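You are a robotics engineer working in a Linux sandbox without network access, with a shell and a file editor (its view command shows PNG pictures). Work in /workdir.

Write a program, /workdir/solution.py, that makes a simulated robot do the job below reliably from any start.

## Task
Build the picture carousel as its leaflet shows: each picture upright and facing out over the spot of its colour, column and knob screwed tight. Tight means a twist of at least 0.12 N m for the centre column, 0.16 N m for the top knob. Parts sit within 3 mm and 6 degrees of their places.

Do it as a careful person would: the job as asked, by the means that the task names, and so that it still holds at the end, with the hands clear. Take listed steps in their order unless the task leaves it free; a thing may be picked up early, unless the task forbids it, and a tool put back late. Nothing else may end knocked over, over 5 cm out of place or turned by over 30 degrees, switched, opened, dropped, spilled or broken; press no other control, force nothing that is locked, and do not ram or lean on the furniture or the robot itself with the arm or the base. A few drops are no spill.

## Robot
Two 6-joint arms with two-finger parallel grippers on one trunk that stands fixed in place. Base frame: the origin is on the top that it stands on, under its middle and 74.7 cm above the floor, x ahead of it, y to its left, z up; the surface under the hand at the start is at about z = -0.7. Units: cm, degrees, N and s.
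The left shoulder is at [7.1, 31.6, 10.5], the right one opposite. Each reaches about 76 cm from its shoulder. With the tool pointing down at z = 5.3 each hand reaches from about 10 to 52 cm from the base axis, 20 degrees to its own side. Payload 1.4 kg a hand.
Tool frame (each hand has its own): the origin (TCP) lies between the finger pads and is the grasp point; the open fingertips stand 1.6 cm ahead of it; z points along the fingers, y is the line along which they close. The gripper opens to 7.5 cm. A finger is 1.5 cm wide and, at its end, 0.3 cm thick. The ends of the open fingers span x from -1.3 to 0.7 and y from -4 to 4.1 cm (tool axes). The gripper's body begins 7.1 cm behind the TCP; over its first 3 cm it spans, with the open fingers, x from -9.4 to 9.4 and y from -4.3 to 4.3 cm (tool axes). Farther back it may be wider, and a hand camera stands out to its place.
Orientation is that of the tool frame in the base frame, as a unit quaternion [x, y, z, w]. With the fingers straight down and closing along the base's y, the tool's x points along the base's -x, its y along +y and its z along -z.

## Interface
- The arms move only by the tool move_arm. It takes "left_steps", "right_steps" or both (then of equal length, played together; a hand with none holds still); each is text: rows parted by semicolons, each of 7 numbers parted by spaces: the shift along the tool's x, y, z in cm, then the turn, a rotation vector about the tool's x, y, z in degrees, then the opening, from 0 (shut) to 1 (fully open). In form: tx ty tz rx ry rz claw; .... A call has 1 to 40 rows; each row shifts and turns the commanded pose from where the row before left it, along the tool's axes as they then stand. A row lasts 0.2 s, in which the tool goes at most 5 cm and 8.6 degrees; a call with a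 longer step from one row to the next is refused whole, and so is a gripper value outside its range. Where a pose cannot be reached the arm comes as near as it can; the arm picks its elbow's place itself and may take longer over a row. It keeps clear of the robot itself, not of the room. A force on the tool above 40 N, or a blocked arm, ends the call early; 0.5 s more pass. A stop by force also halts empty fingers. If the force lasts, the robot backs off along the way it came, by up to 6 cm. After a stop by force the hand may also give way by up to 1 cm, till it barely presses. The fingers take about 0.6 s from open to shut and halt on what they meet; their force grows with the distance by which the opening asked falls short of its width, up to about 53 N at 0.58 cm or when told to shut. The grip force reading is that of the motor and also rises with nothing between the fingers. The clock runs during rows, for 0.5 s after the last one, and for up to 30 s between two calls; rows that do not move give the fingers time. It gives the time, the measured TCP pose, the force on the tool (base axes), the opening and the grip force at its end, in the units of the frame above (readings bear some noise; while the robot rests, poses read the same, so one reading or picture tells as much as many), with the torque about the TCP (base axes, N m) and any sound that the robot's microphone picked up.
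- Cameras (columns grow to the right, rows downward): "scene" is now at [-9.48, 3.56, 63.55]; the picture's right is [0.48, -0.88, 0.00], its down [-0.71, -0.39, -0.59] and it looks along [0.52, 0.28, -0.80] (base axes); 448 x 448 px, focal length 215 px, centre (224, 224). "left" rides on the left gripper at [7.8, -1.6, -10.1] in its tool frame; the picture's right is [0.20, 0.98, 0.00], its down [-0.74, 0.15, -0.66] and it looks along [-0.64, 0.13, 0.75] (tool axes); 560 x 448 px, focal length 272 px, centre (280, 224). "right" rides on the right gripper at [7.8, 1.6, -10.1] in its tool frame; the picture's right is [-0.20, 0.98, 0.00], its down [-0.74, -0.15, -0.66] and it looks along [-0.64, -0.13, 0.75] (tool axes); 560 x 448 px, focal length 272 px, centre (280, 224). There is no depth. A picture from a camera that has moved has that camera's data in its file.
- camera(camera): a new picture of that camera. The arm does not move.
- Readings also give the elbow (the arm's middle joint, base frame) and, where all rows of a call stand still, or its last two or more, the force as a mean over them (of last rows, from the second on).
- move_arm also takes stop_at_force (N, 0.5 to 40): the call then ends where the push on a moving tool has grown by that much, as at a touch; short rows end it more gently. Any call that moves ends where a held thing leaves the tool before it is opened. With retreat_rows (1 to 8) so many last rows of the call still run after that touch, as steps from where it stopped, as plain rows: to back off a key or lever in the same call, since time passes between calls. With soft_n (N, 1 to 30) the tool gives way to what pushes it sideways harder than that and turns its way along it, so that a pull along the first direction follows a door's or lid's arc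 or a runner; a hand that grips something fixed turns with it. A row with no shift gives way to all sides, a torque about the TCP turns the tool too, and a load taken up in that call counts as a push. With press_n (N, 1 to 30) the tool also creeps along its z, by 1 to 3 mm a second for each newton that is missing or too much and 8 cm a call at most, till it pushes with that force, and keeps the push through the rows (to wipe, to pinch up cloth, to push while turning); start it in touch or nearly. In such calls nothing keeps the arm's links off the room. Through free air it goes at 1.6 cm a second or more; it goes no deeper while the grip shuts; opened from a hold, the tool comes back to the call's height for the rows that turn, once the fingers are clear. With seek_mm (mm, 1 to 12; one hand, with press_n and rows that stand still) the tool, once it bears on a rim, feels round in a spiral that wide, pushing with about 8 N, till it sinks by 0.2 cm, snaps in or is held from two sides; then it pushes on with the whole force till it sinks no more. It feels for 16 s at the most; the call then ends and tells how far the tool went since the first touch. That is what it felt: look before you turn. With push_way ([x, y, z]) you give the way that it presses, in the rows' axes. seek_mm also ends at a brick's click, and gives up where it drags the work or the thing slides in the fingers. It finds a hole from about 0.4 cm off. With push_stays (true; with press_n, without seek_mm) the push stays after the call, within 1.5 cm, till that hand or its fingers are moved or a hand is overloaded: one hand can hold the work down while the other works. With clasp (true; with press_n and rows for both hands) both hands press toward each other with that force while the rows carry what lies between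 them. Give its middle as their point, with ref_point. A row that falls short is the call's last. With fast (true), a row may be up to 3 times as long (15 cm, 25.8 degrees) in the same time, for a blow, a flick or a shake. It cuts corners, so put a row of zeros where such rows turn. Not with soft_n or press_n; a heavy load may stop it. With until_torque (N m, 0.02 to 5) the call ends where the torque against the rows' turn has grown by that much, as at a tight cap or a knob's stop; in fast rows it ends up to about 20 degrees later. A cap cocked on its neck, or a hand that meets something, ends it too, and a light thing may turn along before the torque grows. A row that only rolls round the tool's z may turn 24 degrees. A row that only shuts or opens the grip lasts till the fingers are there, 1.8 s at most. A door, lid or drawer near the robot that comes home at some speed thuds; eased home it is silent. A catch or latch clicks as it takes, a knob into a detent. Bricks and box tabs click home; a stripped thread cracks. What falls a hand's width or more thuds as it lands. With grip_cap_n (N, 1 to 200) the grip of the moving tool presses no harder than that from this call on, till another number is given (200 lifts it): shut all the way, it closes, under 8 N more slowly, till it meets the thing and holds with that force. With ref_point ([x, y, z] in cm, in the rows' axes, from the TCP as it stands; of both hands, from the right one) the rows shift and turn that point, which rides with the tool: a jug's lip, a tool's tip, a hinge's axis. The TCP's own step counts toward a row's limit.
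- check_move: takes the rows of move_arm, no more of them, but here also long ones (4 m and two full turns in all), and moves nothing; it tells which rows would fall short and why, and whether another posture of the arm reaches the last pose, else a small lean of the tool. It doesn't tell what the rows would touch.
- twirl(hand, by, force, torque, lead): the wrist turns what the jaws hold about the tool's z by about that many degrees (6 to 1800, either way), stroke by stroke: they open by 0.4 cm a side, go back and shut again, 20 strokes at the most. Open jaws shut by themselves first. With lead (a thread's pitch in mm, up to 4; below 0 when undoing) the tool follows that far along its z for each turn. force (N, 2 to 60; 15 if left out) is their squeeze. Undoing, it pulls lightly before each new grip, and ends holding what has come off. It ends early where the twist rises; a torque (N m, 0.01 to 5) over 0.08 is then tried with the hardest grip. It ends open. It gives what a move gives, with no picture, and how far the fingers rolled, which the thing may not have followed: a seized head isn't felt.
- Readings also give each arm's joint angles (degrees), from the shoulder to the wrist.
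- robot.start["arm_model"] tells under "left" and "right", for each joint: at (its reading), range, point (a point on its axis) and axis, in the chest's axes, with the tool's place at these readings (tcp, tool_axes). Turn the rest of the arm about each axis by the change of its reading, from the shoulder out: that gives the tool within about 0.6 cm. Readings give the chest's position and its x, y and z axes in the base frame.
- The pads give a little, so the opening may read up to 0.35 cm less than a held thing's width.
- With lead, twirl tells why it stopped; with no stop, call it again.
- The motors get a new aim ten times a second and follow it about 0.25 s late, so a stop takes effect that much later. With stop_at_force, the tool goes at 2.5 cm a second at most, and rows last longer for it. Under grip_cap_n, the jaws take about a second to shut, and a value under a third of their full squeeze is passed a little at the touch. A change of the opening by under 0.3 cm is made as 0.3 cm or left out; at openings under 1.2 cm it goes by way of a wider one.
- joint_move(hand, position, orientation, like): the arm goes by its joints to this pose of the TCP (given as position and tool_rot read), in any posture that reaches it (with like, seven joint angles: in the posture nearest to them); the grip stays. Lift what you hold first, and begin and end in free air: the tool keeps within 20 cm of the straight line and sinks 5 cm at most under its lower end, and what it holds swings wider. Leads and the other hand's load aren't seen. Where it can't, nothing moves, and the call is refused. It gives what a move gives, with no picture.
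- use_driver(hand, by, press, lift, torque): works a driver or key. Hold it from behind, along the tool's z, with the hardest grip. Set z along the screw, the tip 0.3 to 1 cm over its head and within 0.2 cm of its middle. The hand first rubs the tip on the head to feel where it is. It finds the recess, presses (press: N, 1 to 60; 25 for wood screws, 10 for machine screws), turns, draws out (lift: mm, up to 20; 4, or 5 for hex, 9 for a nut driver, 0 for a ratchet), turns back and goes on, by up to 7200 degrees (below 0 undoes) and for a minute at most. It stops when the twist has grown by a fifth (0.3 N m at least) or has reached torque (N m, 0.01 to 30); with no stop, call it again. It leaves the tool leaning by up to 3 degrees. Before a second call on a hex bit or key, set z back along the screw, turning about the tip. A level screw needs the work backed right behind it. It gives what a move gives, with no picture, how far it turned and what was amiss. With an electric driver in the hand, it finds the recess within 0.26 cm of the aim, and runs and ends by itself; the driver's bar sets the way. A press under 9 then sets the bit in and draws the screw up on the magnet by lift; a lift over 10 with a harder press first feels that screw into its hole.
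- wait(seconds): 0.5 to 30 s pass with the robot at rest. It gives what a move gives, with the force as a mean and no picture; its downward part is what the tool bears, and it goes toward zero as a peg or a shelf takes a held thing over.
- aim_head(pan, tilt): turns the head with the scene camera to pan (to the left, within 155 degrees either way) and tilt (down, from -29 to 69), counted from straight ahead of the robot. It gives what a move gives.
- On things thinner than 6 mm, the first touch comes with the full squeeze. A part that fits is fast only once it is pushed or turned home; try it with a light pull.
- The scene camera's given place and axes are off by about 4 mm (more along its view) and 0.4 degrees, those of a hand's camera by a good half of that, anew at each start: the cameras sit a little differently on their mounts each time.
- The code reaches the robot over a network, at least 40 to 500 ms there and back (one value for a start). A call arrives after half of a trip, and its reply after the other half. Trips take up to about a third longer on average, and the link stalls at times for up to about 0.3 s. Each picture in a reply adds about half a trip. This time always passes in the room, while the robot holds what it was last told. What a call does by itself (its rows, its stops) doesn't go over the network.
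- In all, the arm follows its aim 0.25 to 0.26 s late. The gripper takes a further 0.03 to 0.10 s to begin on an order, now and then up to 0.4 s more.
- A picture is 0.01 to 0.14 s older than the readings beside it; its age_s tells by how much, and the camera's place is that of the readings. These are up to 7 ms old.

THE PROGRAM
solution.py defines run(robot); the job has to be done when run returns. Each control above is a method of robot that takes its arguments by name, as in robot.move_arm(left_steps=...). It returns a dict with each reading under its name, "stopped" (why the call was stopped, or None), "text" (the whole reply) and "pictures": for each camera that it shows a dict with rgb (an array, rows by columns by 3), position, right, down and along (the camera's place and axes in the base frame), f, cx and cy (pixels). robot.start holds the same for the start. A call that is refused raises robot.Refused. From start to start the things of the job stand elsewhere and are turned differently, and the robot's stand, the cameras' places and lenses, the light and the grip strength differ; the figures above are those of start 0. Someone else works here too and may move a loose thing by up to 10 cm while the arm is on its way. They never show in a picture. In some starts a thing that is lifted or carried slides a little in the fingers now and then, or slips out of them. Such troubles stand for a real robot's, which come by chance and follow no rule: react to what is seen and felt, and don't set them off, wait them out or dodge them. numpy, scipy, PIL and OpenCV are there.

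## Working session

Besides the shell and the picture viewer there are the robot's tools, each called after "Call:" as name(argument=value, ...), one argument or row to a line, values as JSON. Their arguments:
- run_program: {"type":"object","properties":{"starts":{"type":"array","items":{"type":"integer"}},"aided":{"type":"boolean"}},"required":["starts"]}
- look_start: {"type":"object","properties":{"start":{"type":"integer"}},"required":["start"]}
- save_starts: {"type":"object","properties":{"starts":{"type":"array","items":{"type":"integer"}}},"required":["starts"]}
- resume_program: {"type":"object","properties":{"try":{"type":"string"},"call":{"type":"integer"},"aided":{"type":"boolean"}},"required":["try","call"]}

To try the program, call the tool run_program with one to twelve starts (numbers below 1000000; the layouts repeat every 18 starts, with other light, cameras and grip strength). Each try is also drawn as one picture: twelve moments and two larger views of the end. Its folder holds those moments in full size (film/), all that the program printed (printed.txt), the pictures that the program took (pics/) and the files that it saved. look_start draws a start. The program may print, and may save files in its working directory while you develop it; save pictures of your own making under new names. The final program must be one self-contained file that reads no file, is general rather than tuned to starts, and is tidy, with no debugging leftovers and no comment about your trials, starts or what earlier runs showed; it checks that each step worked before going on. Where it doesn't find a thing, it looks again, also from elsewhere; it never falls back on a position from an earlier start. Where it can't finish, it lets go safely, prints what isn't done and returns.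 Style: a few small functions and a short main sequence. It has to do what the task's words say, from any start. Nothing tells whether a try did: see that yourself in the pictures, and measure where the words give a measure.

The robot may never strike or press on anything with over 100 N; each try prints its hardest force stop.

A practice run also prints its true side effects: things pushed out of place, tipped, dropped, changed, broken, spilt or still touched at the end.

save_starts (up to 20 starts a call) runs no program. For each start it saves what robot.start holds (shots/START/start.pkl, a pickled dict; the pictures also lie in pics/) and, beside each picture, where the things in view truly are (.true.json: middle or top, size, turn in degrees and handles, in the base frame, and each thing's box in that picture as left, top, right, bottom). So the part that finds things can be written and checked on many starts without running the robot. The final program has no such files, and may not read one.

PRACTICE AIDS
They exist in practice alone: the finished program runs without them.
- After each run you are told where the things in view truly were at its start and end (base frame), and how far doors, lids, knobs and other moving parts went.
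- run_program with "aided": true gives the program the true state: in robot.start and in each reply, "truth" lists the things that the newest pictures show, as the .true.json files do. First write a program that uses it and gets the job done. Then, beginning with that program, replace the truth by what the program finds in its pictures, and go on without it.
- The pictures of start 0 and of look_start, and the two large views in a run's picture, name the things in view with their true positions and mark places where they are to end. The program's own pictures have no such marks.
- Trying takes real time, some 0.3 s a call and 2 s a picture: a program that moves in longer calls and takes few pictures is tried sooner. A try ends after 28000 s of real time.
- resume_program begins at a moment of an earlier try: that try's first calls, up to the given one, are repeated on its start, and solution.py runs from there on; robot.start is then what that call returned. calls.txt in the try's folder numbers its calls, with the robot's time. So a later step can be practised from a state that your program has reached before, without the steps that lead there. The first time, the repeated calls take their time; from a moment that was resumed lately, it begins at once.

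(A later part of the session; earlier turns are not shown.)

```bash
cd /workdir && cat src/d_see.py src/e_arm.py
```

```text
# ---------------------------------------------------------------- what is believed

class Belief:
    """A Kalman filter over the errors of everything that has signed up with it."""

    def __init__(self):
        self.covariance, self.owners = np.zeros((0, 0)), []

    def sign_up(self, owner, count):
        size = len(self.covariance)
        self.covariance = np.pad(self.covariance, (0, count))
        self.owners.append(owner)
        return np.arange(size, size + count)

    def forget(self, index, doubt):
        self.covariance[index, :] = self.covariance[:, index] = 0
        self.loosen(index, doubt)

    def loosen(self, index, doubt):
        self.covariance[index, index] += np.square(doubt)

    def update(self, offset, information, jacobian, spread):
        cross = self.covariance @ jacobian.T
        step = cross @ np.linalg.solve(spread, offset)
        shrink = cross @ information @ inv(np.eye(len(offset)) + spread @ information) @ cross.T
        self.covariance -= (shrink + shrink.T) / 2
        for owner in self.owners:
            owner.correct(step[owner.index])


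class Frame:
    """An uncertain pose on another frame, on an arm or, without a parent, on the table."""

    def __init__(self, belief, parent, local, doubt):
        self.belief, self.index = belief, belief.sign_up(self, 6)
        self.put(parent, local, doubt)

    def put(self, parent, local, doubt):
        self.parent, self.local = parent, local
        self.belief.forget(self.index, doubt)

    def loosen(self, doubt):
        self.belief.loosen(self.index, doubt)

    def correct(self, step):
        self.local = self.local @ to_pose(step)

    def pose(self):
        return self.parent.pose() @ self.local if self.parent else self.local

    def jacobian(self):
        jacobian = self.parent.jacobian() if self.parent else np.zeros((6, len(self.belief.covariance)))
        jacobian[:, self.index] = adjoint(self.pose())
        return jacobian


class Part(Frame):
    def __init__(self, belief, name, shape, parent, local, doubt):
        super().__init__(belief, parent, local, doubt)
        self.name, self.shape = name, shape

    def family(self):
        """This part and all that rests on it."""
        return [self] + [part for child in self.belief.owners if child.parent is self for part in child.family()]

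    def solids(self):
        return self.shape.solids @ inv(self.pose())


# ---------------------------------------------------------------- seeing

def moved(pose, edges):
    edges = edges @ pose[:3, :3].T
    edges[:, 0] += pose[:3, 3]
    return edges


def hidden(points, eye, solids):
    """Which points have a solid between themselves and the eye."""
    near = solids[..., :3] @ points.T + solids[..., 3:] + 0.03
    far = (solids[..., :3] @ eye + solids[..., 3])[..., None]
    crossing = near / (near - far + 1e-12)
    enter = np.where(near > far, crossing, 0).max(1, initial=0)
    leave = np.where(near > far, 1, crossing).min(1, initial=1)
    return (enter < leave).any(0)


def sample(image, pixels):
    return cv2.remap(image, pixels.astype(np.float32), None, cv2.INTER_LINEAR)


class View:
    """One picture, in which parts are found by their edges."""

    def __init__(self, picture, camera, covered):
        self.camera, self.covered, self.rgb = camera, covered, picture["rgb"]
        self.focal, self.centre = picture["f"], np.array([picture["cx"], picture["cy"]]) - 0.5
        smooth = cv2.GaussianBlur(self.rgb.astype(np.float32), (0, 0), 0.6)
        dx, dy = cv2.Scharr(smooth, -1, 1, 0) / 32, cv2.Scharr(smooth, -1, 0, 1) / 32
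        grain = 1.5 + 1.5 * np.median(norm(np.hypot(dx, dy), axis=2))
        self.dx, self.dy = dx / grain, dy / grain
        self.evidence = np.array([self.edges_across(angle) for angle in np.arange(8) * np.pi / 8])

    def edges_across(self, angle):
        across = norm(self.dx * float(np.cos(angle)) + self.dy * float(np.sin(angle)), axis=2)
        along = norm(self.dy * float(np.cos(angle)) - self.dx * float(np.sin(angle)), axis=2)
        strength = np.maximum(across - 1.5 * along, 0) ** 2
        evidence = cv2.GaussianBlur(cv2.dilate(strength / (strength + 1), np.ones((3, 3))), (0, 0), 1.3)
        return np.pad(evidence[1:-1, 1:-1], 1, constant_values=0.2)

    def project(self, points):
        return points[..., :2] / np.maximum(points[..., 2:], 0.5) * self.focal + self.centre

    def trace(self, pose, edges):
        """Pixels of the edge samples, and the directions across them, for a pose before the camera."""
        pixels = self.project(apply(pose, edges[:, 0]))
        along = self.project(apply(pose, edges[:, 0] + 0.01 * edges[:, 1])) - pixels
        return pixels, along[..., ::-1] * [-1, 1]

    def shows(self, points):
        camera = self.camera.pose()
        pixels = self.project(apply(inv(camera), points))
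        inside = ((pixels > 4) & (pixels < np.array(self.rgb.shape[1::-1]) - 5)).all(1)
        inside[inside] = ~self.covered(points[inside], self.camera)
        return inside

    def visible_edges(self, part):
        if part.shape is OPEN_FINGERS:
            return part.shape.edges
        edges = np.concatenate([moved(member.pose(), member.shape.edges) for member in part.family()])
        sight = unit(self.camera.pose()[:3, 3] - edges[:, 0])
        facing = (edges[:, 2:] * sight[:, None]).sum(2) > 0
        bend = (edges[:, 2] * edges[:, 3]).sum(1)
        edges = edges[np.where((bend > 0.8) & (bend < 0.9999), facing[:, 0] != facing[:, 1], facing.any(1))]
        return moved(inv(part.pose()), edges[self.shows(edges[:, 0])])

    def motion(self, pose, edges):
        """How far each sample moves across its edge, in pixels, for a small twist of the part."""
        points, across = apply(pose, edges[:, 0]), unit(self.trace(pose, edges)[1])
        slope = np.c_[across, -(across * points[:, :2]).sum(1) / points[:, 2]] * self.focal / points[:, 2:] @ pose[:3, :3]
        return np.c_[slope, np.radians(np.cross(edges[:, 0], slope))]

    def rate(self, pose, edges, twists):
        poses = shift(*twists[:, :3].T)
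        poses[:, :3, :3] = Rotation.from_rotvec(twists[:, 3:], degrees=True).as_matrix()
        pixels, across = self.trace(pose @ poses, edges)
        column, row = np.moveaxis((pixels + 0.5).astype(int).clip(0, np.array(self.rgb.shape[1::-1]) - 1), -1, 0)
        sector = (np.arctan2(across[..., 1], across[..., 0]) * (8 / np.pi) + 8.5).astype(int) % 8
        return self.evidence[sector, row, column].mean(1)

    def search(self, pose, edges, spread):
        """The twist within the doubt that puts most samples near an edge of the picture."""
        random, root = np.random.default_rng(0), np.linalg.cholesky(spread)
        edges = edges[random.permutation(len(edges))[:110]]
        _, sizes, axes = np.linalg.svd(self.motion(pose, edges) @ root / np.sqrt(len(edges)), full_matrices=False)
        count = int(np.clip(12 * np.prod(np.maximum(1, 1.2 * sizes)), 100, 60000))
        draws = np.r_[np.zeros((1, 6)), random.normal(size=(count, 6)) * np.minimum(1.3, 2 * sizes)]
        for pixels in (2.5, 1.5, 0.8, 0):
            twists = draws @ axes @ root.T
            scores = np.concatenate([self.rate(pose, edges, chunk) for chunk in np.array_split(twists, len(twists) // 2000 + 1)])
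            order = np.argsort(0.003 * (draws ** 2).sum(1) - scores)[:3 + count // 300]
            near = np.repeat(draws[order], 25, 0)
            draws = np.r_[draws[order], near + random.normal(size=near.shape) * np.minimum(pixels / (sizes + 1e-9), np.minimum(0.6, sizes))]
        return twists[order[0]]

    def snap(self, pixels, across, span):
        """Distance from each pixel to the best edge across it, and how clear that edge is."""
        steps = np.arange(-span - 1, span + 1.1, 0.5)
        line = pixels[:, None] + across[:, None] * steps[:, None]
        dx, dy, (nx, ny) = sample(self.dx, line), sample(self.dy, line), across.T[:, :, None, None]
        strength, askew = norm(dx * nx + dy * ny, axis=2), norm(dy * nx - dx * ny, axis=2)
        inner = strength[:, 2:-2]
        clear = (inner >= strength[:, 1:-3]) * (inner > strength[:, 3:-1]) * (inner > 1.5 * askew[:, 2:-2]) * inner ** 2 / (inner ** 2 + 1)
        best = (clear * inner / (inner + 2) * np.exp(-(steps[2:-2] / span) ** 2)).argmax(1)
        rows = np.arange(len(pixels))
        before, peak, after = strength[rows, best], strength[rows, best + 2], strength[rows, best + 4]
        between = np.clip(0.5 * (before - after) / np.minimum(before - 2 * peak + after, -1e-3), -0.6, 0.6)
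        return steps[best + 2] + between, clear[rows, best]

    def refine(self, pose, edges, spread, twist):
        """Pulls the samples onto edges. Gives the share that fits, the twist and its information."""
        for span in (4, 3, 2, 2, 1.5):
            trial = pose @ to_pose(twist)
            pixels, across = self.trace(trial, edges)
            gaps, clear = self.snap(pixels, unit(across), span)
            slopes, step = self.motion(trial, edges), np.zeros(6)
            for _ in range(3):
                weights = clear / (1 + ((gaps - slopes @ step) * 3 / span) ** 2)
                information = slopes.T * weights @ slopes / 0.6 ** 2
                step = np.linalg.solve(information + inv(spread), slopes.T * weights @ gaps / 0.6 ** 2 - inv(spread) @ twist)
            twist = to_twist(to_pose(twist) @ to_pose(step))
        return (clear * np.exp(-(gaps - slopes @ step) ** 2 / 1.5)).mean(), twist, information

    def match(self, part):
        """The share of the part's visible edges that is found, and the measurement that they give."""
        edges = self.visible_edges(part)
        if len(edges) < 8:
            return 0.0, None
        pose = inv(self.camera.pose()) @ part.pose()
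        jacobian = adjoint(inv(part.pose())) @ (part.jacobian() - self.camera.jacobian())
        spread = jacobian @ part.belief.covariance @ jacobian.T + np.diag([0.015] * 3 + [0.1] * 3) ** 2
        sight = inv(pose)[:3, 3] - edges[:, 0].mean(0)
        spread[:3, :3] += np.outer(sight, sight) * (0.15 * norm(sight) / self.focal / (0.2 + norm(edges[:, 0, :2].std(0)))) ** 2
        fits = [self.refine(pose, edges, spread, twist) for twist in (np.zeros(6), self.search(pose, edges, spread))]
        share, twist, information = max(fits, key=lambda fit: fit[0] - 0.004 * fit[1] @ inv(spread) @ fit[1])
        return share, (twist, information, jacobian, spread)

    def fit(self, part, least=0.4):
        """Fits the part, and learns from it if at least that share of its edges is found."""
        share, measurement = self.match(part)
        if share >= least:
            part.belief.update(*measurement)
        return share >= least

    def pixels(self, points):
        return self.project(apply(inv(self.camera.pose()), points))

    def likeness(self, paint, points, size):
        """How well the colour in a patch of that size around each point fits the paint."""
        image = self.rgb.astype(np.float32) + 4
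        pale = image.min(2)
        red, green, blue = np.moveaxis(np.log(image / image[pale >= np.percentile(pale, 97)].mean(0)), 2, 0)
        tone = np.dstack([red - green, blue - green, (red + green + blue) / 3])
        fits = np.exp(-0.5 * (((tone - paint[0]) / paint[1]) ** 2).sum(2)).astype(np.float32)
        blur = size * self.focal / np.median(norm(points - self.camera.pose()[:3, 3], axis=1))
        return sample(cv2.GaussianBlur(fits, (0, 0), blur), self.pixels(points)[None])[0]


# ---------------------------------------------------------------- arms

MOUNTS = {"left": [7.785, -1.565, -10.08, -34.40, -27.93, 74.70], "right": [7.875, 1.667, -10.0, -29.58, -36.23, 96.79]}
LOWEST = np.array([-140, -60, 26, -84, 10, -113])
HIGHEST = np.array([165, 112, 150, 85, 170, 113])
STICTION = np.array([0.5, 1.05, 0.9, 1.0, 0.7, 0.75])
SCATTER = np.array([0.15, 0.25, 0.28, 0.28, 0.13, 0.13])
BACKLASH = np.array([0.22, 0.05, 0.02, 0.05, 0.08, 0.07])
WOBBLE = [0.07, 0.06, 0.06, 0.1, 0.08, 0.1]
STIFFNESS = np.radians([80, 80, 80, 10, 10, 10])  # N m per degree
FULL_GAP = 7.5
SHOULDER = np.array([0, 1.0, 0, 0, 0, 0])
FINGER_BALLS = np.array([(0.35, 1.3, 0.25), (-0.3, 1.3, 0.25), (0.35, 0.4, 0.35), (-1, 0.4, 0.35), (0.3, -1, 0.5), (-0.9, -1, 0.5),
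                         (-2, -1, 0.5), (0.2, -2.6, 0.8), (-1.5, -2.6, 0.8), (-3.2, -2.6, 0.8), (0, -4.5, 1.2), (-2.5, -4.5, 1.2),
                         (-5, -4.6, 1.2), (0, -6, 1.5), (-3, -6, 1.5), (-6, -6, 1.5), (-8.6, -6.4, 1.5)])  # x, z, radius
HAND_BALLS = np.array([(x, y, -8.2, 2) for x in (-7.6, -4.4, -1.2) for y in (-3, 0, 3)]
                      + [(-4.4, 0, -11, 3.5), (-4.4, 0, -16.6, 4.5), (1, 0, -11.3, 1.6), (4.5, 0, -11.2, 1.9)])


class Arm:
    """One arm: where it is told to be (aim), where it reads (q), and how the truth differs from that."""
    parent = None

    def __init__(self, robot, belief, name):
        self.robot, self.belief, self.name, self.side = robot, belief, name, 1 if name == "left" else -1
        self.base = Frame(belief, None, shift(6, 30 * self.side) @ rot("y", -0.9), [1.3, 0.3, 0.6, 0.3, 0.4, 0.2])
        self.camera = Frame(belief, self, to_pose(MOUNTS[name]), [0.16, 0.16, 0.3, 0.22, 0.22, 0.22])
        self.fingers = Part(belief, "fingers", OPEN_FINGERS, self, np.eye(4), np.zeros(6))
        self.flange = Frame(belief, None, np.eye(4), [0.15, 0.1, 0.2, 0, 0, 0])
        self.grip = Frame(belief, self, np.eye(4), np.zeros(6))
        self.offsets, self.sag, self.wobble = np.zeros(6), np.array([0, 0.05, 0.06, 0.5, 0.7, 0.5]), np.zeros(6)
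        self.index = belief.sign_up(self, 18)
        belief.forget(self.index, [0.3, 0.6, 1.2, 3.5, 0.6, 3.5] + [0, 0.03, 0.08, 0.3, 0.4, 0.4] + WOBBLE)
        self.read(robot.start)
        self.aim, self.opening, self.in_step, self.held = self.q, FULL_GAP, False, None
        self.lag = 0.8 * STICTION

    def read(self, reply):
        pose = shift(*reply[self.name + "_position"])
        pose[:3, :3] = Rotation.from_quat(reply[self.name + "_tool_rot"]).as_matrix()
        self.read_pose(pose)
        self.reply, self.gap = reply, reply[self.name + "_finger_gap"]

    def read_pose(self, pose):
        self.q = inverse(self.side, shift(-6, -30 * self.side) @ pose)

    def correct(self, step):
        self.offsets, self.sag, self.wobble = np.array([self.offsets, self.sag, self.wobble]) + step.reshape(3, 6)

    def errors(self, q):
        play = BACKLASH * np.clip((self.aim - self.q) / 0.4, -1, 1)
        return self.offsets + self.sag * gravity_torques(self.side, q) + self.wobble - play

    def pose(self, q=None):
        """The true pose of the tool, now or at other joint readings."""
        q = self.q if q is None else q
        return self.base.pose() @ forward(self.side, q + self.errors(q)) @ self.flange.local

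    def solve(self, pose):
        """The joint readings at which the tool truly has this pose."""
        q = inverse(self.side, inv(self.base.pose()) @ pose @ inv(self.flange.local))
        return q - self.errors(q - self.offsets)

    def jacobian(self):
        twists, jacobian = self.joint_twists(self.q, np.zeros(3)), self.base.jacobian()
        jacobian[:, self.index] = np.c_[twists, twists * gravity_torques(self.side, self.q), twists]
        jacobian[:, self.flange.index] = adjoint(self.pose())
        return jacobian

    def solids(self):
        """The gripper, as it hides things from its camera."""
        half = self.gap / 2
        places = [shift(0, half), shift(0, -half) @ np.diag([1, -1, 1, 1])]
        return np.concatenate([PALM] + [FINGER @ inv(place) for place in places]) @ inv(self.pose())

    def hand_balls(self, q, gap):
        """Centres and radii of balls that cover the hand."""
        x, z, radius = FINGER_BALLS.T
        fingers = [np.c_[x, side * (gap / 2 + radius), z, radius] for side in (-1, 1)]
        balls = np.concatenate(fingers + [HAND_BALLS, [(8.4, -1.6 * self.side, -11, 2.2)]])
        return apply(self.pose(q), balls[:, :3]), balls[:, 3]

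    def limb_balls(self, q):
        """The same for the base, the upper arm (seven balls together), the forearm and the wrist."""
        frames = [self.base.pose() @ frame for frame, _ in links(self.side, q)]
        places = {0: [(0, 0, -7), (0, 0, -2)], 1: [(0, 0, z) for z in (0, 6.5, 13, 19.5, 26)],
                  2: [(x, 0, 6) for x in (2, 8, 14, 19, 24.5)], 3: [(3, 0, 4), (7.4, 0, 5)]}
        return np.concatenate([apply(frames[j], np.array(points)) for j, points in places.items()], -2), np.full(14, 4.6)

    def balls(self):
        return [np.concatenate(both) for both in zip(self.hand_balls(self.q, self.gap), self.limb_balls(self.q))]

    def joint_twists(self, q, point):
        """How each joint moves a point of the tool, and turns the tool, per degree."""
        joints = links(self.side, q + self.errors(q))
        twists = np.array([np.r_[np.radians(np.cross(frame[:3, 3], axis)), axis] for frame, axis in joints]).T
        return adjoint(shift(*-point) @ self.base.pose()) @ twists

    def strain(self, q, point, force, torque=(0, 0, 0)):
        """How far the aim has to lie beyond the soft joints to exert this force and torque at the point."""
        twists = self.joint_twists(q, point)
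        return (np.degrees(twists[:3].T) @ force / 100 + twists[3:].T @ torque) / STIFFNESS

    def picture(self):
        picture = self.robot.camera(camera=self.name)["pictures"][self.name]
        self.read_pose(camera_pose(picture) @ inv(to_pose(MOUNTS[self.name])))
        self.wobble = np.zeros(6)
        self.belief.forget(self.index[12:], WOBBLE)
        return picture

    def rows_to(self, aim, pace):
        """Rows along the straight way of the joints, at this share of the top speed."""
        for count in range(1, 400):
            poses = forward(self.side, np.linspace(self.aim, aim, count + 1))
            steps = np.array([to_twist(step) for step in inv(poses[:-1]) @ poses[1:]])
            if norm(steps[:, :3], axis=1).max() < 4.9 * pace and norm(steps[:, 3:], axis=1).max() < 8.5 * pace:
                break
        self.aim = aim
        return [" ".join(f"{value:.5f}" for value in [*step, self.opening / FULL_GAP]) for step in steps]

    def send(self, aims, pace=1.0, **options):
        """Commands the joints through these aims. Gives whether the robot went all the way."""
        rows = [row for aim in aims for row in self.rows_to(np.clip(aim, LOWEST - 2.5, HIGHEST + 2.5), pace)]
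        for first in range(0, len(rows), 40):
            self.read(self.robot.move_arm(**{self.name + "_steps": ";".join(rows[first:first + 40])}, fast=pace > 1, **options))
            if self.reply["stopped"] or "out of reach" in self.reply["text"]:
                self.aim, self.in_step = self.q, False
                return False
        return True

    def get_in_step(self):
        """After a stop the robot's own aim is unknown; a move by the joints sets it anew."""
        pose = shift(6, 30 * self.side) @ forward(self.side, self.aim)
        self.read(self.robot.joint_move(hand=self.name, position=pose[:3, 3].tolist(),
                                        orientation=Rotation.from_matrix(pose[:3, :3]).as_quat().tolist(),
                                        like=np.insert(self.aim, 2, 0).tolist()))
        self.in_step = True

    def move(self, goals, pace=1.0, rest=1, **options):
        """Brings the joint readings through these goals, aiming ahead of them by the joints' friction."""
        aims, last, lead = [], self.q, self.aim - self.q
        for goal in goals:
            lead = np.where(abs(goal - last) > 0.15, 0.8 * STICTION * np.sign(goal - last), np.clip(lead, -STICTION, STICTION))
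            aims, last = aims + [goal + lead], goal
        return self.send(aims + aims[-1:] * rest, pace, **options)

    def trim(self, goal, joints):
        """Sets these joints finely: each takes a run-up and stops behind its aim by as much as it last did."""
        run_up = np.where(joints, np.minimum(goal - 1.0 - STICTION, self.aim), self.aim)
        aim = np.where(joints, goal + self.lag, self.aim)
        self.send([run_up, *np.linspace(run_up, aim, 4), aim], 0.25)
        self.lag += 0.5 * joints * (np.clip(aim - self.q, -STICTION, 2.5 * STICTION) - self.lag)

    def open(self, gap):
        self.opening = gap
        self.send([self.aim, self.aim])


def camera_pose(picture):
    pose = shift(*picture["position"])
    pose[:3, :3] = Rotation.from_matrix(np.transpose([picture["right"], picture["down"], picture["along"]])).as_matrix()
    return pose
```

```bash
cd /workdir && cat src/f_cell.py src/g_hand.py
```

```text
# ---------------------------------------------------------------- the bench

# A paint is a middle and a spread of log(red / green), log(blue / green) and log(brightness).
BLACK = (-0.03, 0.05, -1.5), (0.1, 0.1, 0.35)
PLATE_WOOD = (0.31, -0.22, -1.0), (0.1, 0.15, 0.5)
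ROD_WOOD = (0.42, -0.55, -1.9), (0.18, 0.35, 0.6)
PURPLE = (0.22, 0.34, -1.0), (0.12, 0.14, 0.5)
BLUE = (-0.27, 0.27, -1.0), (0.12, 0.12, 0.35)
NOWHERE = shift(0, 0, -500)
FOLDED, PARKED = np.array([0, -25.0, 95, 70, 90, 0]), np.array([0, 15.0, 65, 80, 90, 0])


def standing(slide, turn):
    """The doubt about a thing that stands flat on its support."""
    return [slide, slide, 0.01, 0.05, 0.05, turn]


def sliding(slide, turn):
    return [slide, slide, 0, 0, 0, turn]


def level(pose, z):
    return shift(pose[0, 3], pose[1, 3], z) @ rot("z", yaw_of(pose))


class Bench:
    """The robot and the kit: where everything is, and how the arms get round it."""

    def __init__(self, robot):
        self.robot, self.belief, self.parts = robot, Belief(), []
        self.arms = [Arm(robot, self.belief, name) for name in MOUNTS]
        self.head = Frame(self.belief, None, np.eye(4), np.zeros(6))
        self.backdrop = np.array([0, 0, 0, 100.0])
        self.foot, self.turntable = self.add("foot", FOOT), self.add("turntable", TURNTABLE)
        self.column, self.roof = self.add("column", COLUMN), self.add("roof", ROOF)
        self.tray, self.post_rack = self.add("tray", TRAY), self.add("post rack", POST_RACK)
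        self.picture_rack = self.add("picture rack", PICTURE_RACK)
        self.glides = [self.add("glide", GLIDE, self.tray, shift(0, y, 0.4)) for y in (7.7, 4.1, 0.5)]
        self.collar = self.add("collar", COLLAR, self.tray, shift(0, -3.3, 0.4))
        self.knob = self.add("knob", KNOB, self.tray, shift(0, -7.5, 0.4))
        self.posts = [self.add("post", POST, self.post_rack, shift(x, y, 0.6) @ rot("z", -60))
                      for x in (-2.4, 2.4) for y in (-4.8, 0, 4.8)]
        self.pictures = [self.add("picture", PICTURE, self.picture_rack, shift(x, y, 0.4) @ rot("z", -90))
                         for x in (-6.2, 0, 6.2) for y in (-4.4, 4.4)]
        self.looks = {self.picture_rack: (PURPLE, 6, 3), self.turntable: (PLATE_WOOD, 0.4, 4), self.roof: (PLATE_WOOD, 0.4, 4),
                      self.post_rack: (ROD_WOOD, 5, 4), self.foot: (BLACK, 1, 3), self.tray: (BLUE, 0.4, 3),
                      self.column: (ROD_WOOD, 3.5, 0.8)}  # paint, its height and its size

    def add(self, name, shape, parent=None, local=NOWHERE):
        self.parts.append(Part(self.belief, name, shape, parent, local, standing(0.05, 1)))
        return self.parts[-1]

    def other(self, arm):
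        return self.arms[arm is self.arms[0]]

    def covered(self, points, camera):
        eye, own = camera.pose()[:3, 3], [arm for arm in self.arms if arm is camera.parent]
        covered = hidden(points, eye, np.concatenate([thing.solids() for thing in self.parts + own]))
        for centres, radii in [arm.balls() for arm in self.arms if arm not in own]:
            rays = unit(points - eye)
            along = np.clip((centres - eye) @ rays.T, 0, norm(points - eye, axis=1))
            covered |= (norm(eye + along[..., None] * rays - centres[:, None], axis=2) < radii[:, None]).any(0)
        return covered

    def look(self, arm):
        return View(arm.picture(), arm.camera, self.covered)

    def overview(self):
        picture = self.robot.camera(camera="scene")["pictures"]["scene"]
        self.head.put(None, shift(0, 0, 0.5) @ camera_pose(picture), [0.4, 0.5, 0.7, 0.4, 0.4, 0.4])
        return View(picture, self.head, self.covered)

    def spot(self, view, part):
        """Looks for a part all over the bench: fits it wherever its colour shows, and keeps the best fit."""
        paint, height, size = self.looks[part]
        part.put(None, NOWHERE, np.zeros(6))
        places = at_height(np.mgrid[4:90:1.0, -75:105:1.0].reshape(2, -1).T, height)
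        places = places[view.shows(places) & (places @ self.backdrop[:3] + self.backdrop[3] > -3)]
        likeness, finds = view.likeness(paint, places, size), []
        for _ in range(5):
            place, colour = places[likeness.argmax()], likeness.max()
            likeness[norm(places - place, axis=1) < 3 + size] = 0
            part.put(None, shift(*place[:2]), standing(1 + 0.7 * size, part.shape.period / 4))
            for _ in range(2):
                share, measurement = view.match(part)
                if measurement:
                    part.put(None, level(part.local @ to_pose(measurement[0]), 0), standing(0.7, 4))
            seen = view.shows(apply(part.local, part.shape.edges[part.shape.edges[:, 3, 2] > 0.9, 0])).mean()
            finds.append((share * min(1, seen / 0.5) + 0.3 * colour, part.local))
        pose = max(finds, key=lambda find: find[0])[1]
        part.put(None, shift(*pose[:3, 3]) @ rot("z", wrap(yaw_of(pose), part.shape.period)), standing(1.5, 8))
        return view.fit(part, 0.35)

    def clearance(self, arm, q, gap, skip=(), load=None):
        """The least distance from the hand and its load to anything else, for each set of joint angles."""
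        centres, radii = arm.hand_balls(q, gap)
        if load is not None:
            centres, radii = np.concatenate([centres, apply(arm.pose(q), load)], -2), np.r_[radii, np.full(len(load), 0.1)]
        solids = np.concatenate([part.solids() for part in self.parts if part not in skip and part is not arm.held])
        distance = (centres @ solids[..., :3].reshape(-1, 3).T + solids[..., 3].ravel()).reshape(*centres.shape[:-1], -1, 16).max(-1).min(-1)
        distance = np.minimum(distance, np.minimum(centres[..., 2], centres @ self.backdrop[:3] + self.backdrop[3])) - radii
        limbs, sizes = arm.limb_balls(q)
        own = norm(centres[..., None, :] - limbs[..., None, :7, :], axis=-1) - radii[:, None] - sizes[:7] - 0.7
        least = np.where(own.min((-1, -2)) > 0, distance.min(-1), -1)
        if self.other(arm) in skip:
            return least
        others, other_radii = self.other(arm).balls()
        apart = norm(np.concatenate([centres, limbs], -2)[..., None, :] - others, axis=-1) - np.r_[radii, sizes][:, None] - other_radii - 3
        return np.minimum(least, apart.min((-1, -2)))

    def route(self, arm, goal):
        """A clear way to the goal: the shoulder lifts the arm as far as needed, and lowers it again."""
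        load = load_of(arm.held, inv(arm.pose()) @ arm.held.pose()) if arm.held else None
        lifts = sorted([(a, b) for a in (0, 9, 18, 28, 42) for b in (0, 9, 18, 28, 42)], key=sum)
        ways = [[arm.q - a * SHOULDER, goal - b * SHOULDER] for a, b in lifts]
        ways += [[a, np.r_[a[0], posture[1:]], np.r_[b[0], posture[1:]], b] for a, b in ways for posture in (FOLDED, a, b)]
        for margin in (2.0, 0.8):
            for way in ways:
                path = np.concatenate([np.linspace(a, b, int(abs(b - a).max() / 2.5) + 2) for a, b in zip(way, way[1:])])
                if path[:, 1].min() > LOWEST[1] and self.clearance(arm, path, arm.opening, load=load).min() > margin:
                    return way + [goal]
        raise Trouble("there is no clear way for the " + arm.name + " arm")

    def travel(self, arm, goal):
        way = self.route(arm, goal)
        way = [q for q, last in zip(way, [arm.q] + way) if abs(q - last).max() > 1e-6]
        if not arm.move(way, 1.0 if arm.held else 1.6, rest=2):
            raise Trouble("the " + arm.name + " arm was stopped on its way")

    def park(self, arm):
        """Folds the arm and swings it out of the way, as far as the backdrop allows."""
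        for heading in (-125, -90, 0):
            goal = np.r_[heading, PARKED[1:]] if heading else FOLDED
            if self.clearance(arm, np.linspace(FOLDED, goal, 12), FULL_GAP).min() > 5 or heading == 0:
                if abs(goal - arm.q).max() > 4:
                    self.travel(arm, goal)
                return


def load_of(part, pose):
    """Points that stand for a part with this pose in the hand."""
    return apply(pose, part.shape.edges[::len(part.shape.edges) // 50 + 1, 0])


def effort(q):
    """How awkward these joint angles are; without end beyond the joints' ranges."""
    cost = (q[..., 5] / 100) ** 2 + ((q[..., 4] - 90) / 45) ** 2 + np.exp((q[..., 3] - HIGHEST[3]) / 2) + np.exp((LOWEST[2] - q[..., 2]) / 6)
    return np.where(((q > LOWEST) & (q < HIGHEST)).all(-1), cost, np.inf)


def lifted(arm, q, height):
    """The joint angles from which the shoulder alone lowers the tool by this height to q."""
    return q - np.multiply.outer(np.degrees(np.divide(height, norm(forward(arm.side, q)[:2, 3]) - 2)), SHOULDER)


def blindness(bench, arm, poses, points, skip):
    """For each pose of the tool, the share of the points that parts hide from its camera."""
    eyes = (poses @ arm.camera.local)[..., :3, 3]
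    solids = np.concatenate([part.solids() for part in bench.parts if part not in skip])
    return np.mean([hidden(eyes.reshape(-1, 3), point, solids) for point in points], 0).reshape(eyes.shape[:-1])


def viewpoint(bench, arm, part, used=(), distances=(14,)):
    """Joint angles from which the hand's camera sees the part, unlike those used before; or None."""
    points = load_of(part, part.pose())
    middle = points.mean(0) + UP * (4 if "rack" in part.name else 0)
    heading = np.degrees(np.arctan2(*(middle - arm.base.pose()[:3, 3])[1::-1]))
    turn, pitch, roll, far = np.reshape(np.meshgrid(range(-40, 41, 20), range(10, 61, 10), range(-60, 61, 30), distances), (4, -1))
    poses = shift(*middle) @ rot("z", heading + turn) @ rot("y", 180 - pitch) @ rot("z", roll) @ shift(0.8 * (far - 15), 0, -14)
    q = arm.solve(poses)
    cost = 0.5 * effort(q) + (pitch / 45) ** 2 + far / 30 + 5 * blindness(bench, arm, poses, points[::5], part.family())
    for before in used:
        cost += 1.5 * np.exp(-(((q - before)[:, 3:] / [40, 25, 60]) ** 2).sum(1))
    for best in np.argsort(cost)[:np.isfinite(cost).sum()]:
        if bench.clearance(arm, lifted(arm, q[best], [0, 4]), FULL_GAP).min() > 2.5:
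            return q[best]
    return None


def set_backdrop(bench, ahead):
    """The leaflet and the wall stand just behind the tray and the post rack, leaning back."""
    normal = bench.tray.pose()[:3, 0]
    foot = max(part.pose()[:3, 3] @ normal for part in ahead) + 5.5
    bench.backdrop = np.r_[0.26 * UP - 0.966 * normal, 0.966 * foot]


def survey(bench):
    """Finds the kit with the scene camera, first only as much of it as is needed to park the arms."""
    view = bench.overview()
    if bench.spot(view, bench.picture_rack) and bench.spot(view, bench.tray):
        set_backdrop(bench, [bench.tray])
    for arm in bench.arms:
        arm.move([arm.q - 15 * SHOULDER, np.r_[arm.q[0], FOLDED[1:]]], 1.6)
        arm.get_in_step()
        bench.park(arm)
    view = bench.overview()
    for part in bench.looks:
        if not bench.spot(view, part):
            raise Trouble(f"the {part.name} is not to be seen")
    set_backdrop(bench, [bench.tray, bench.post_rack])


def calibrate(bench, arm):
    """Looks at the large parts from varied postures, which teaches the filter the arm's errors."""
    large = [bench.turntable, bench.foot, bench.roof, bench.picture_rack, bench.post_rack, bench.tray]
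    near = sorted(large[:4], key=lambda part: norm((part.pose() - arm.base.pose())[:2, 3]))
    used = []
    for part in [near[0], near[0], near[1], near[0], near[2], near[1], near[0]]:
        q = viewpoint(bench, arm, part, used)
        if q is not None:
            used.append(q)
            bench.travel(arm, q)
            view = bench.look(arm)
            view.fit(arm.fingers, 0.55)
            if view.fit(part, 0.5):
                for other in large:
                    if other is not part and view.shows(apply(other.pose(), other.shape.edges[:, 0])).mean() > 0.35:
                        view.fit(other, 0.5)
    bench.park(arm)


# ---------------------------------------------------------------- taking and placing

# For each part: its width in the fingers, the height of the fingertips on it, the length of finger that
# touches it, and the directions from which it can be taken.
GRIPS = {"glide": (1.4, 0.45, 0.65, range(0, 360, 15)), "turntable": (2.8, 1.75, 1.4, range(0, 360, 15)),
         "column": (2.2, 4.7, 2.0, range(0, 360, 45)), "post": (1.9, 7.3, 2.0, range(0, 360, 60)),
         "picture": (0.3, 7.0, 1.6, (90, 270)), "roof": (3.0, 0.8, 1.0, range(0, 360, 15)),
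         "collar": (2.2, 0.15, 0.7, range(0, 360, 15)), "knob": (2.6, 0.4, 1.4, range(0, 360, 15))}
SUBSETS = np.array([joints for joints in np.ndindex(2, 1, 2, 2, 2, 2)][1:], bool)


def pad_of(part):
    """The point between the fingers, in the tool's frame, that holds this part."""
    length = GRIPS[part.name][2]
    return np.array([0.1 - 0.17 * length, 0, 1.55 - length / 2])


def grasp_of(part, direction, pitch):
    """The pose of the tool on the part, with the fingers closing along this direction."""
    _, tips, length, _ = GRIPS[part.name]
    height = tips + length / 2 * np.cos(np.radians(pitch)) + 0.4 * abs(np.sin(np.radians(pitch)))
    return shift(0, 0, height) @ rot("z", direction - 90) @ rot("y", 180 - pitch) @ shift(*-pad_of(part))


def gap_for(part):
    return GRIPS[part.name][0] + 1.7


def overlap(part):
    """How far the fingers reach down over the part."""
    return part.shape.edges[:, 0, 2].max() - GRIPS[part.name][1]


def is_free(bench, arm, q, part):
    skip = part.family() + [bench.other(arm)]
    return bench.clearance(arm, lifted(arm, q, [0.9, 3, 6]), gap_for(part), skip).min() > 0.15


def plan(bench, part, seats, depth):
    """The cheapest way to bring the part into one of the seats: cost, arm, grasp and the seat's number."""
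    direction, pitch = np.reshape(np.meshgrid(GRIPS[part.name][3], np.arange(-30, 70, 5)), (2, -1))
    grasps, plans = grasp_of(part, direction, pitch), []
    starts, ends = part.pose() @ grasps, seats[:, None] @ grasps
    for arm in bench.arms:
        take, give, above = arm.solve(starts), arm.solve(ends), arm.solve(shift(0, 0, depth) @ ends)
        cost = effort(take) + np.maximum(effort(give), effort(above)) + ((pitch - 8) / 25) ** 2
        cost += 4 * blindness(bench, arm, shift(0, 0, 2) @ starts, apply(part.pose(), at_height(ring(4, 1), GRIPS[part.name][1])), [part])
        cost += 3 * blindness(bench, arm, shift(0, 0, depth + 1) @ ends, apply(seats[0], at_height(ring(4, 1), depth + 0.1)), [part])
        for _ in range(400):
            seat, grasp = np.unravel_index(cost.argmin(), cost.shape)
            if not np.isfinite(cost[seat, grasp]):
                break
            if not is_free(bench, arm, take[grasp], part):
                cost[:, grasp] = np.inf
            elif not is_free(bench, arm, give[seat, grasp], part):
                cost[norm(give - give[seat, grasp], axis=-1) < 1] = np.inf
            else:
                plans.append((cost[seat, grasp], arm, grasps[grasp], seat))
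                break
    return min(plans, key=lambda option: option[0], default=None)


def landing(arm, target, point, tolerance):
    """Where the shoulder alone would set a point of the tool down, compared with its place at the target.

    Gives the joint angles there, the miss in units of the tolerance, and the best changes of the other joints.
    """
    q, wanted = arm.q.copy(), apply(target, point)[0]
    for _ in range(4):
        place = apply(arm.pose(q), point)[0]
        ways = arm.joint_twists(q, place)
        q[1] += (wanted[2] - place[2]) / ways[2, 1]
    miss = np.r_[wanted - place, to_twist(target @ inv(arm.pose(q)))[3:]] / tolerance
    ways = (ways - np.outer(ways[:, 1], ways[2] / ways[2, 1])) / np.c_[tolerance]
    steps = np.linalg.pinv(ways * SUBSETS[:, None]) @ miss * SUBSETS
    risk = ((miss - steps @ ways.T) ** 2).sum(1) + 0.15 * SUBSETS @ (norm(ways, axis=0) * SCATTER) ** 2
    risk += 10 * (((miss - steps @ ways.T) ** 2).sum(1) > 0.7)
    return q, norm(miss), steps[risk.argmin()]


def line_up(arm, sight, height, tolerance):
    """Hovers so that lowering the shoulder alone hits the target. `sight` looks and gives target and point."""
    for attempt in range(6):
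        target, point = sight()
        for trims in range(5):
            q, miss, steps = landing(arm, target, point, tolerance)
            above = apply(arm.pose(arm.q + steps), point)[0, 2] - apply(target, point)[0, 2]
            high = abs(above - height - 0.2) > 0.6
            if miss < (0.8 if trims else 1 + 0.2 * attempt) and not high:
                break
            arm.trim(lifted(arm, arm.q + steps, (height - above) * high), (steps != 0) | (SHOULDER * high > 0))
        if trims == 0:
            return q
    raise Trouble("the " + arm.name + " hand could not be lined up")


def grip(arm, part):
    """Shuts the fingers on the part and checks that it is between them."""
    arm.open(0)
    if abs(arm.gap + 0.1 - GRIPS[part.name][0]) > min(0.45, GRIPS[part.name][0] / 2):
        raise Trouble(f"the {part.name} is not in the fingers")


def track(view, part):
    """Fits a part that may have been nudged."""
    for slide, turn, least in ((0.05, 0.5, 0.4), (2, 8, 0.42)):
        part.loosen(sliding(slide, turn))
        if view.fit(part, least):
            return True
    return False


def take(bench, arm, part, grasp):
    def sight():
        view = bench.look(arm)
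        if part.parent and not track(view, part.parent) or not track(view, part):
            raise Trouble(f"the {part.name} is not where it was")
        return part.pose() @ grasp, pad_of(part)

    bench.park(bench.other(arm))
    arm.opening = FULL_GAP * 0.75
    bench.travel(arm, lifted(arm, arm.solve(part.pose() @ grasp), overlap(part) + 3))
    q = line_up(arm, sight, overlap(part) + 1.2, [0.15, 0.15, 1, 2.5, 2.5, 2.5 if len(GRIPS[part.name][3]) < 9 else 10])
    arm.open(gap_for(part))
    for _ in range(5):
        arm.trim(q, SHOULDER > 0)
        if abs(arm.pose()[2, 3] - arm.pose(q)[2, 3]) < 0.2 * GRIPS[part.name][2]:
            break
    sight()
    grip(arm, part)
    hold(arm, part)


def hold(arm, part):
    """From here on the part rides with the hand, whose fingers have centred it."""
    arm.held = part
    arm.grip.put(arm, shift(*pad_of(part)), [0.06, 0.04, 0.06, 0.7, 2, 1.5])
    local = inv(arm.grip.pose()) @ part.pose()
    local[1, 3] -= apply(local, inv(local)[2, 3] * UP)[0, 1]
    part.put(arm.grip, local, np.zeros(6))


def straight(arm, offset):
    """Joint angles along a straight shift of the tool from where it is."""
    shares = np.linspace(0, 1, int(norm(offset) / 1.5) + 2)[1:]
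    return list(arm.solve(shift(*np.outer(offset, shares)) @ arm.pose()))


def offer(bench, arm, base, mouth, tolerance, watcher=None):
    """Lines the held part's underside up over this pose on the base. Gives the joint angles at the touch."""
    part = arm.held

    def sight():
        view = bench.look(arm)
        if not view.fit(part, 0.3):
            raise Trouble(f"the {part.name} is not in the hand")
        view = bench.look(watcher) if watcher else view
        if watcher and not view.fit(part) or not track(view, base):
            raise Trouble(f"the {base.name} is not where it was")
        in_hand = inv(arm.pose()) @ part.pose()
        return base.pose() @ mouth @ inv(in_hand), in_hand[:3, 3]

    return line_up(arm, sight, 1.0, tolerance)


def height_over(part, pose):
    return (inv(pose) @ part.pose())[2, 3]


def shake(arm, rounds, size=1.3):
    """Rocks the wrist out of its friction, so that what it holds can settle."""
    signs = np.array([[0, 0, 0, 1, 1, 1], [0, 0, 0, 1, -1, -1], [0, 0, 0, -1, -1, 1], [0, 0, 0, -1, 1, -1]] * rounds)
    middle = np.r_[arm.aim[:3], arm.q[3:]]
    arm.send([middle + size * STICTION * sign for sign in signs] + [middle] * 2)


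def dip(arm, q, depth, force):
    """Lowers the shoulder alone to this depth under q, and far enough to push there with this force."""
    push = arm.strain(q, arm.pose(q)[:3, 3], -force * UP)
    aim = np.where(SHOULDER, lifted(arm, q, -depth) + arm.lag + push, arm.aim)
    arm.send([aim, aim], 0.1)


def press(arm, force, rounds=2):
    """Pushes straight down with this force, while all joints are rocked out of their friction."""
    middle = arm.q + arm.strain(arm.q, arm.pose()[:3, 3], -force * UP)
    signs = np.array([[1, 1, -1, 1, 1, 1], [-1, 1, -1, 1, -1, -1], [-1, -1, 1, -1, -1, 1], [1, -1, 1, -1, 1, -1]] * rounds)
    arm.send([(arm.aim + middle) / 2, middle] + [middle + STICTION * sign for sign in signs] + [middle] * 2)


def let_go(bench, arm, base, seat, doubt):
    part, arm.held = arm.held, None
    arm.send([arm.q] * 2)
    arm.open(gap_for(part))
    part.put(base, seat, doubt)
    arm.move(straight(arm, (overlap(part) + 2) * UP), 0.4)
```

```bash
cd /workdir && cat dev/e9.py dev/dbg0.py dev/go.sh dev/sub.py dev/mont.py; ls dev runs
```

```text
def bring(b,p,base,seats,depth,tol,lift=2):
    _,arm,grasp,i=plan(b,p,base.pose()@seats,depth)
    take(b,arm,p,grasp);arm.move(straight(arm,lift*UP),.4)
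    mouth=shift(0,0,depth)@seats[i]
    b.travel(arm,lifted(arm,arm.solve(base.pose()@mouth@inv(p.pose())@arm.pose()),3))
    w=None
    if p is b.turntable:
        w=b.other(arm);b.travel(w,viewpoint(b,w,base,(),(20,28,36)))
    q=offer(b,arm,base,mouth,tol,w);true(b,p);true(b,base);S=base.pose()@seats[i];where('hover',arm,S)
    dip(arm,q,.4 if p.name=='glide' else min(depth,.8),1.5);where('dip',arm,S)
    shake(arm,2);where('shake',arm,S)
    h=height_over(p,S)
    if depth>.8 and h<depth-.4:arm.move(straight(arm,-max(h,.01)*UP),.2);where('down',arm,S)
    if p.name!='glide':press(arm,6);where('press',arm,S)
    v=b.look(w or arm);track(v,base);true(b,p);true(b,base)
    return arm,seats[i]
@guarded
def run(robot):
    b=Bench(Spy(robot));survey(b)
    for a in b.arms: calibrate(b,a)
    save(b,'cal')
    spin=rot('z',np.arange(0,360,15))
    for k,(g,c) in enumerate(zip(b.glides,POCKETS)):
        arm,seat=bring(b,g,b.foot,shift(*c,1.2)@spin,.8,[.12,.12,1,3,3,20])
        let_go(b,arm,b.foot,seat,standing(.05,0));v=b.look(arm);track(v,b.foot);v.fit(g);true(b,g)
    save(b,'glides')
    arm,seat=bring(b,b.turntable,b.foot,shift(0,0,2.3)@spin,.7,[.15,.15,1,2,2,20])
    save(b,'tt',arm,seat)
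    t=b.turntable;c=t.pose()[:3,3];T=arm.pose()
    for a in (-15,-30,-45):
        arm.move([arm.solve(shift(*c)@rot('z',a)@shift(*-c)@T)],.5);where('twist',arm,b.foot.pose()@seat);print(arm.reply[arm.name+'_torque'])
    b.look(arm).fit(t);true(b,t);true(b,b.foot)
    let_go(b,arm,b.foot,shift(0,0,2.3)@rot('z',yaw_of(inv(b.foot.pose())@t.pose())),standing(.03,3));v=b.look(arm);track(v,b.foot);true(b,t)
    save(b,'tt2')
    arm,seat=bring(b,b.column,t,shift(0,0,4.0)@spin,.5,[.12,.12,1,2,2,20])
    save(b,'col',arm,seat)
import pickle,sys,time
np.set_printoptions(precision=2,suppress=True,linewidth=200)
def overlay(view,parts,sc=1.5):
    im=cv2.resize((255*(view.rgb/255.)**.75).astype(np.uint8),None,fx=sc,fy=sc,interpolation=cv2.INTER_CUBIC)
    for p in parts:
        e=view.visible_edges(p)
        for u in view.project(apply(inv(view.camera.pose())@p.pose(),e[:,0])):
            cv2.circle(im,tuple((((u+.5)*sc-.5)*16).round().astype(int).tolist()),14,(0,255,255),-1,cv2.LINE_AA,4)
    return im
class Spy:
    def __init__(s,robot,n=0): s.r=robot;s.n=n;s.start=robot.start;s.Refused=robot.Refused;s.pics=0;s.truth=[];s.t=0
    def __getattr__(s,k):
        if k.startswith('__'):raise AttributeError(k)
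        f=getattr(s.r,k)
        def g(**kw):
            s.n+=1;r=f(**kw);s.t=r.get('time',s.t)
            if r.get('truth'):s.truth=r['truth'];s.watch()
            if k!='camera':
                for l in r['text'].split('\n'):
                    if l and not l.startswith(('time','left_','right_','chest','head')) and 'joints allow' not in l:print('\n   !',k,l,end='')
            return r
        return g
    def watch(s):
        for t in s.truth:
            if 'centre' in t and not any(k in t['name'] for k in ('glide','post')):
                o=DBG.get(t['name']);n=np.r_[t['centre'],t['yaw'],t['tilt']]
                if o is None or norm((o-n)[:3])>.25 or abs(wrap(o-n)[3:]).max()>2.5:
                    if o is not None and DBG.get('held','?') not in t['name']:print('   MOVED',t['name'],o,'->',n)
                    DBG[t['name']]=n
    def __reduce__(s): return (int,())
DBG=dict(n=0)
def hook():
    sys.stdout=open('out.txt','w',buffering=1)
    i0,f0,m0=View.__init__,View.fit,View.match
    def init(s,*a):
        i0(s,*a);s.no=DBG['n'];DBG['n']+=1;s.done=[]
    def match(s,p):
        r=m0(s,p);s.last=r;return r
    def fit(s,p,*a):
        ok=f0(s,p,*a);s.done.append(p)
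        tw=s.last[1][0] if s.last[1] else np.zeros(6)
        print(f'\n  #{s.no}' if len(s.done)==1 else ',',f'{p.name} {s.last[0]:.2f}{"" if ok else " NO"}',tw.round(1) if ok and (norm(tw[:3])>.25 or norm(tw[3:])>1.5) else '',end='')
        if ok and s.camera.parent and DBG.get('log',1):
            P=[o for o in p.belief.owners if isinstance(o,Part)];s.good=getattr(s,'good',[])+p.family()
            pickle.dump(dict(png=cv2.imencode('.png',s.rgb)[1],f=s.focal,c=s.centre,C=s.camera.pose(),parts=[(o.name,o.pose(),o.solids(),o in s.good) for o in P],hand=s.camera.parent.solids()),open(f'v{s.no}.pkl','wb'))
        cv2.imwrite(f'o{s.no}.jpg',overlay(s,s.done)[::(1 if s.camera.parent is None else -1),::(1 if s.camera.parent is None else -1),::-1]);return ok
    View.__init__,View.fit,View.match=init,fit,match
    def wrapf(name,after):
        f=globals()[name]
        def g(*a,**k):
            r=f(*a,**k);after(r,*a,**k);return r
        globals()[name]=g
    wrapf('landing',lambda r,arm,*a:print(f' [miss {r[1]:.1f} J{"".join(str(j+1) for j in np.flatnonzero(r[2]))}]',end=''))
    wrapf('hold',lambda r,arm,p:DBG.update(held=p.name))
    wrapf('let_go',lambda *a,**k:DBG.update(held='?'))
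    wrapf('plan',lambda r,b,p,*a,**k:print('\nPLAN',p.name,f't={b.robot.t} call={b.robot.n}',r and (round(float(r[0]),2),r[1].name,'pitch',round(180-tilt_of(r[2])),r[1].solve(p.pose()@r[2]).round().tolist(),int(r[3])),end=''))
    g0=grip
    def grip2(arm,p,*a,**k):
        T=inv(arm.pose())@p.pose();h=apply(inv(T),pad_of(p))[0,2];print('  pad h',h.round(2),'part at',(apply(T,h*UP)[0]-pad_of(p))[:2],end='')
        try:return g0(arm,p,*a,**k)
        finally:print(' gap',arm.gap,end='')
    globals()['grip']=grip2
def true(b,p):
    c=apply(p.pose(),UP*(10.4 if p.name=='post' else 3 if p.name=='foot' else p.shape.edges[:,0,2].max())/2)[0]
    T=[t for t in b.robot.truth if p.name in t['name'] and 'centre' in t]
    if T:
        t=min(T,key=lambda t:norm(np.array(t['centre'])-c));print('\n   TRUE',p.name,t['centre'],t['yaw'],t['tilt'],t['foot_top_z'],'est',c,round(float(yaw_of(p.pose())),1),round(float(tilt_of(p.pose())),1),end='')
class Pk(pickle.Pickler):
    def persistent_id(s,o):
        if isinstance(o,type) and globals().get(o.__name__) is o and o.__module__==Pk.__module__:return o.__name__
        if isinstance(o,Shape):return [k for k,v in globals().items() if v is o][0]
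class Unp(pickle.Unpickler):
    def persistent_load(s,n): return globals()[n]
def save(b,name,*extra):
    print('\nSAVE',name,'call',b.robot.n,'t',b.robot.t)
    with open(name+'.pkl','wb') as f:Pk(f).dump((b,b.robot.n,extra))
def restore(robot,path=None):
    import io,zlib,base64
    b,n,extra=Unp(open(path,'rb') if path else io.BytesIO(zlib.decompress(base64.b64decode(CHECK)))).load();b.robot=robot and Spy(robot,n)
    for a in b.arms:a.robot=b.robot
    if hasattr(robot,'T') and type(robot).__name__=='Fake':robot.T={a.name:shift(6,30*a.side)@forward(a.side,a.aim) for a in b.arms}
    return b,extra
def guarded(f):
    def run(robot):
        import traceback
        hook()
        try:f(robot)
        except Exception:print(''.join(traceback.format_exc().splitlines(True)[-12:]))
    return run
def where(tag,arm,base):
    print('\n  ',tag,to_twist(inv(base)@arm.held.pose()),'F',arm.reply[arm.name+'_contact_force'],'lag',(arm.aim-arm.q).round(1),end='')
# usage: go.sh e9 FAKESTART|- [RUN/checkpoint]
cd /workdir; sh dev/mk.sh; cat dev/lib.py dev/$1.py > solution.py
if [ -n "$3" ]; then python3 -c "
import zlib,base64;print('CHECK=',base64.b64encode(zlib.compress(open('/workdir/runs/$3.pkl','rb').read())))" >> solution.py; grep "SAVE $(basename $3) " runs/$(dirname $3)/out.txt; fi
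if [ "$2" != - ]; then cd /tmp/f; (cat /workdir/solution.py /workdir/dev/fake.py; echo "DBG['log']=0;run(Fake($2))") > f.py; OMP_NUM_THREADS=1 python3 f.py; tail -n ${N:-3} out.txt | cut -c1-200; fi
def sub(f,*pairs):
    f='/workdir/'+f;s=open(f).read()
    for a,b in zip(pairs[::2],pairs[1::2]):
        assert a in s,a
        s=s.replace(a,b)
    open(f,'w').write(s)
import sys,pickle,cv2,numpy as np,glob
run=sorted(glob.glob(f'/workdir/runs/{sys.argv[1]}*'))[0]
idx=eval(sys.argv[2]);cols=int(sys.argv[3]);sc=float(sys.argv[4]);raw=len(sys.argv)>5
if raw:shots=pickle.load(open(run+'/log.pkl','rb'))[1]
ims=[]
for i in idx:
    im=(255*(shots[i]['rgb'][::-1,::-1,::-1]/255)**.7).astype(np.uint8) if raw else cv2.imread(f'{run}/o{i}.jpg')
    im=cv2.resize(im,(int(560*sc),int(448*sc)),interpolation=cv2.INTER_AREA if not raw else cv2.INTER_CUBIC)
    cv2.putText(im,f"{i}",(5,18),0,.6,(0,255,255),2);ims.append(im)
while len(ims)%cols: ims.append(ims[0]*0)
cv2.imwrite('/workdir/v/m.png',np.vstack([np.hstack(ims[i:i+cols]) for i in range(0,len(ims),cols)]))
dev:
base0.py
c_parts_old.py
cal.pkl
cal1.py
cal2.pkl
cal2.py
crop.py
dbg0.py
e1.py
e2.py
e3.py
e4.py
e5.py
e6.py
e7.py
e8.py
e9.py
fake.py
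ff.py
ff2.py
ff3.py
fitshape.py
fs2.py
g1.py
g2.py
g3.py
go.sh
lib.py
mk.sh
mont.py
rep.py
sub.py
sv.py
t.py
tr.py
vis0.py

runs:
002_start1
003_start0
004_start0
005_start0
005_start1
005_start18
006_start0
006_start18
007_start0
008_start10
008_start14
008_start32
009_start2
010_start10
010_start16
012_start1
012_start10
012_start7
013_start1
013_start10
014_start1
014_start10
015_start1
016_start1
016_start10
017_start10
017_start7
018_start10
018_start7
019_start10
019_start7
020_start10
020_start7
```

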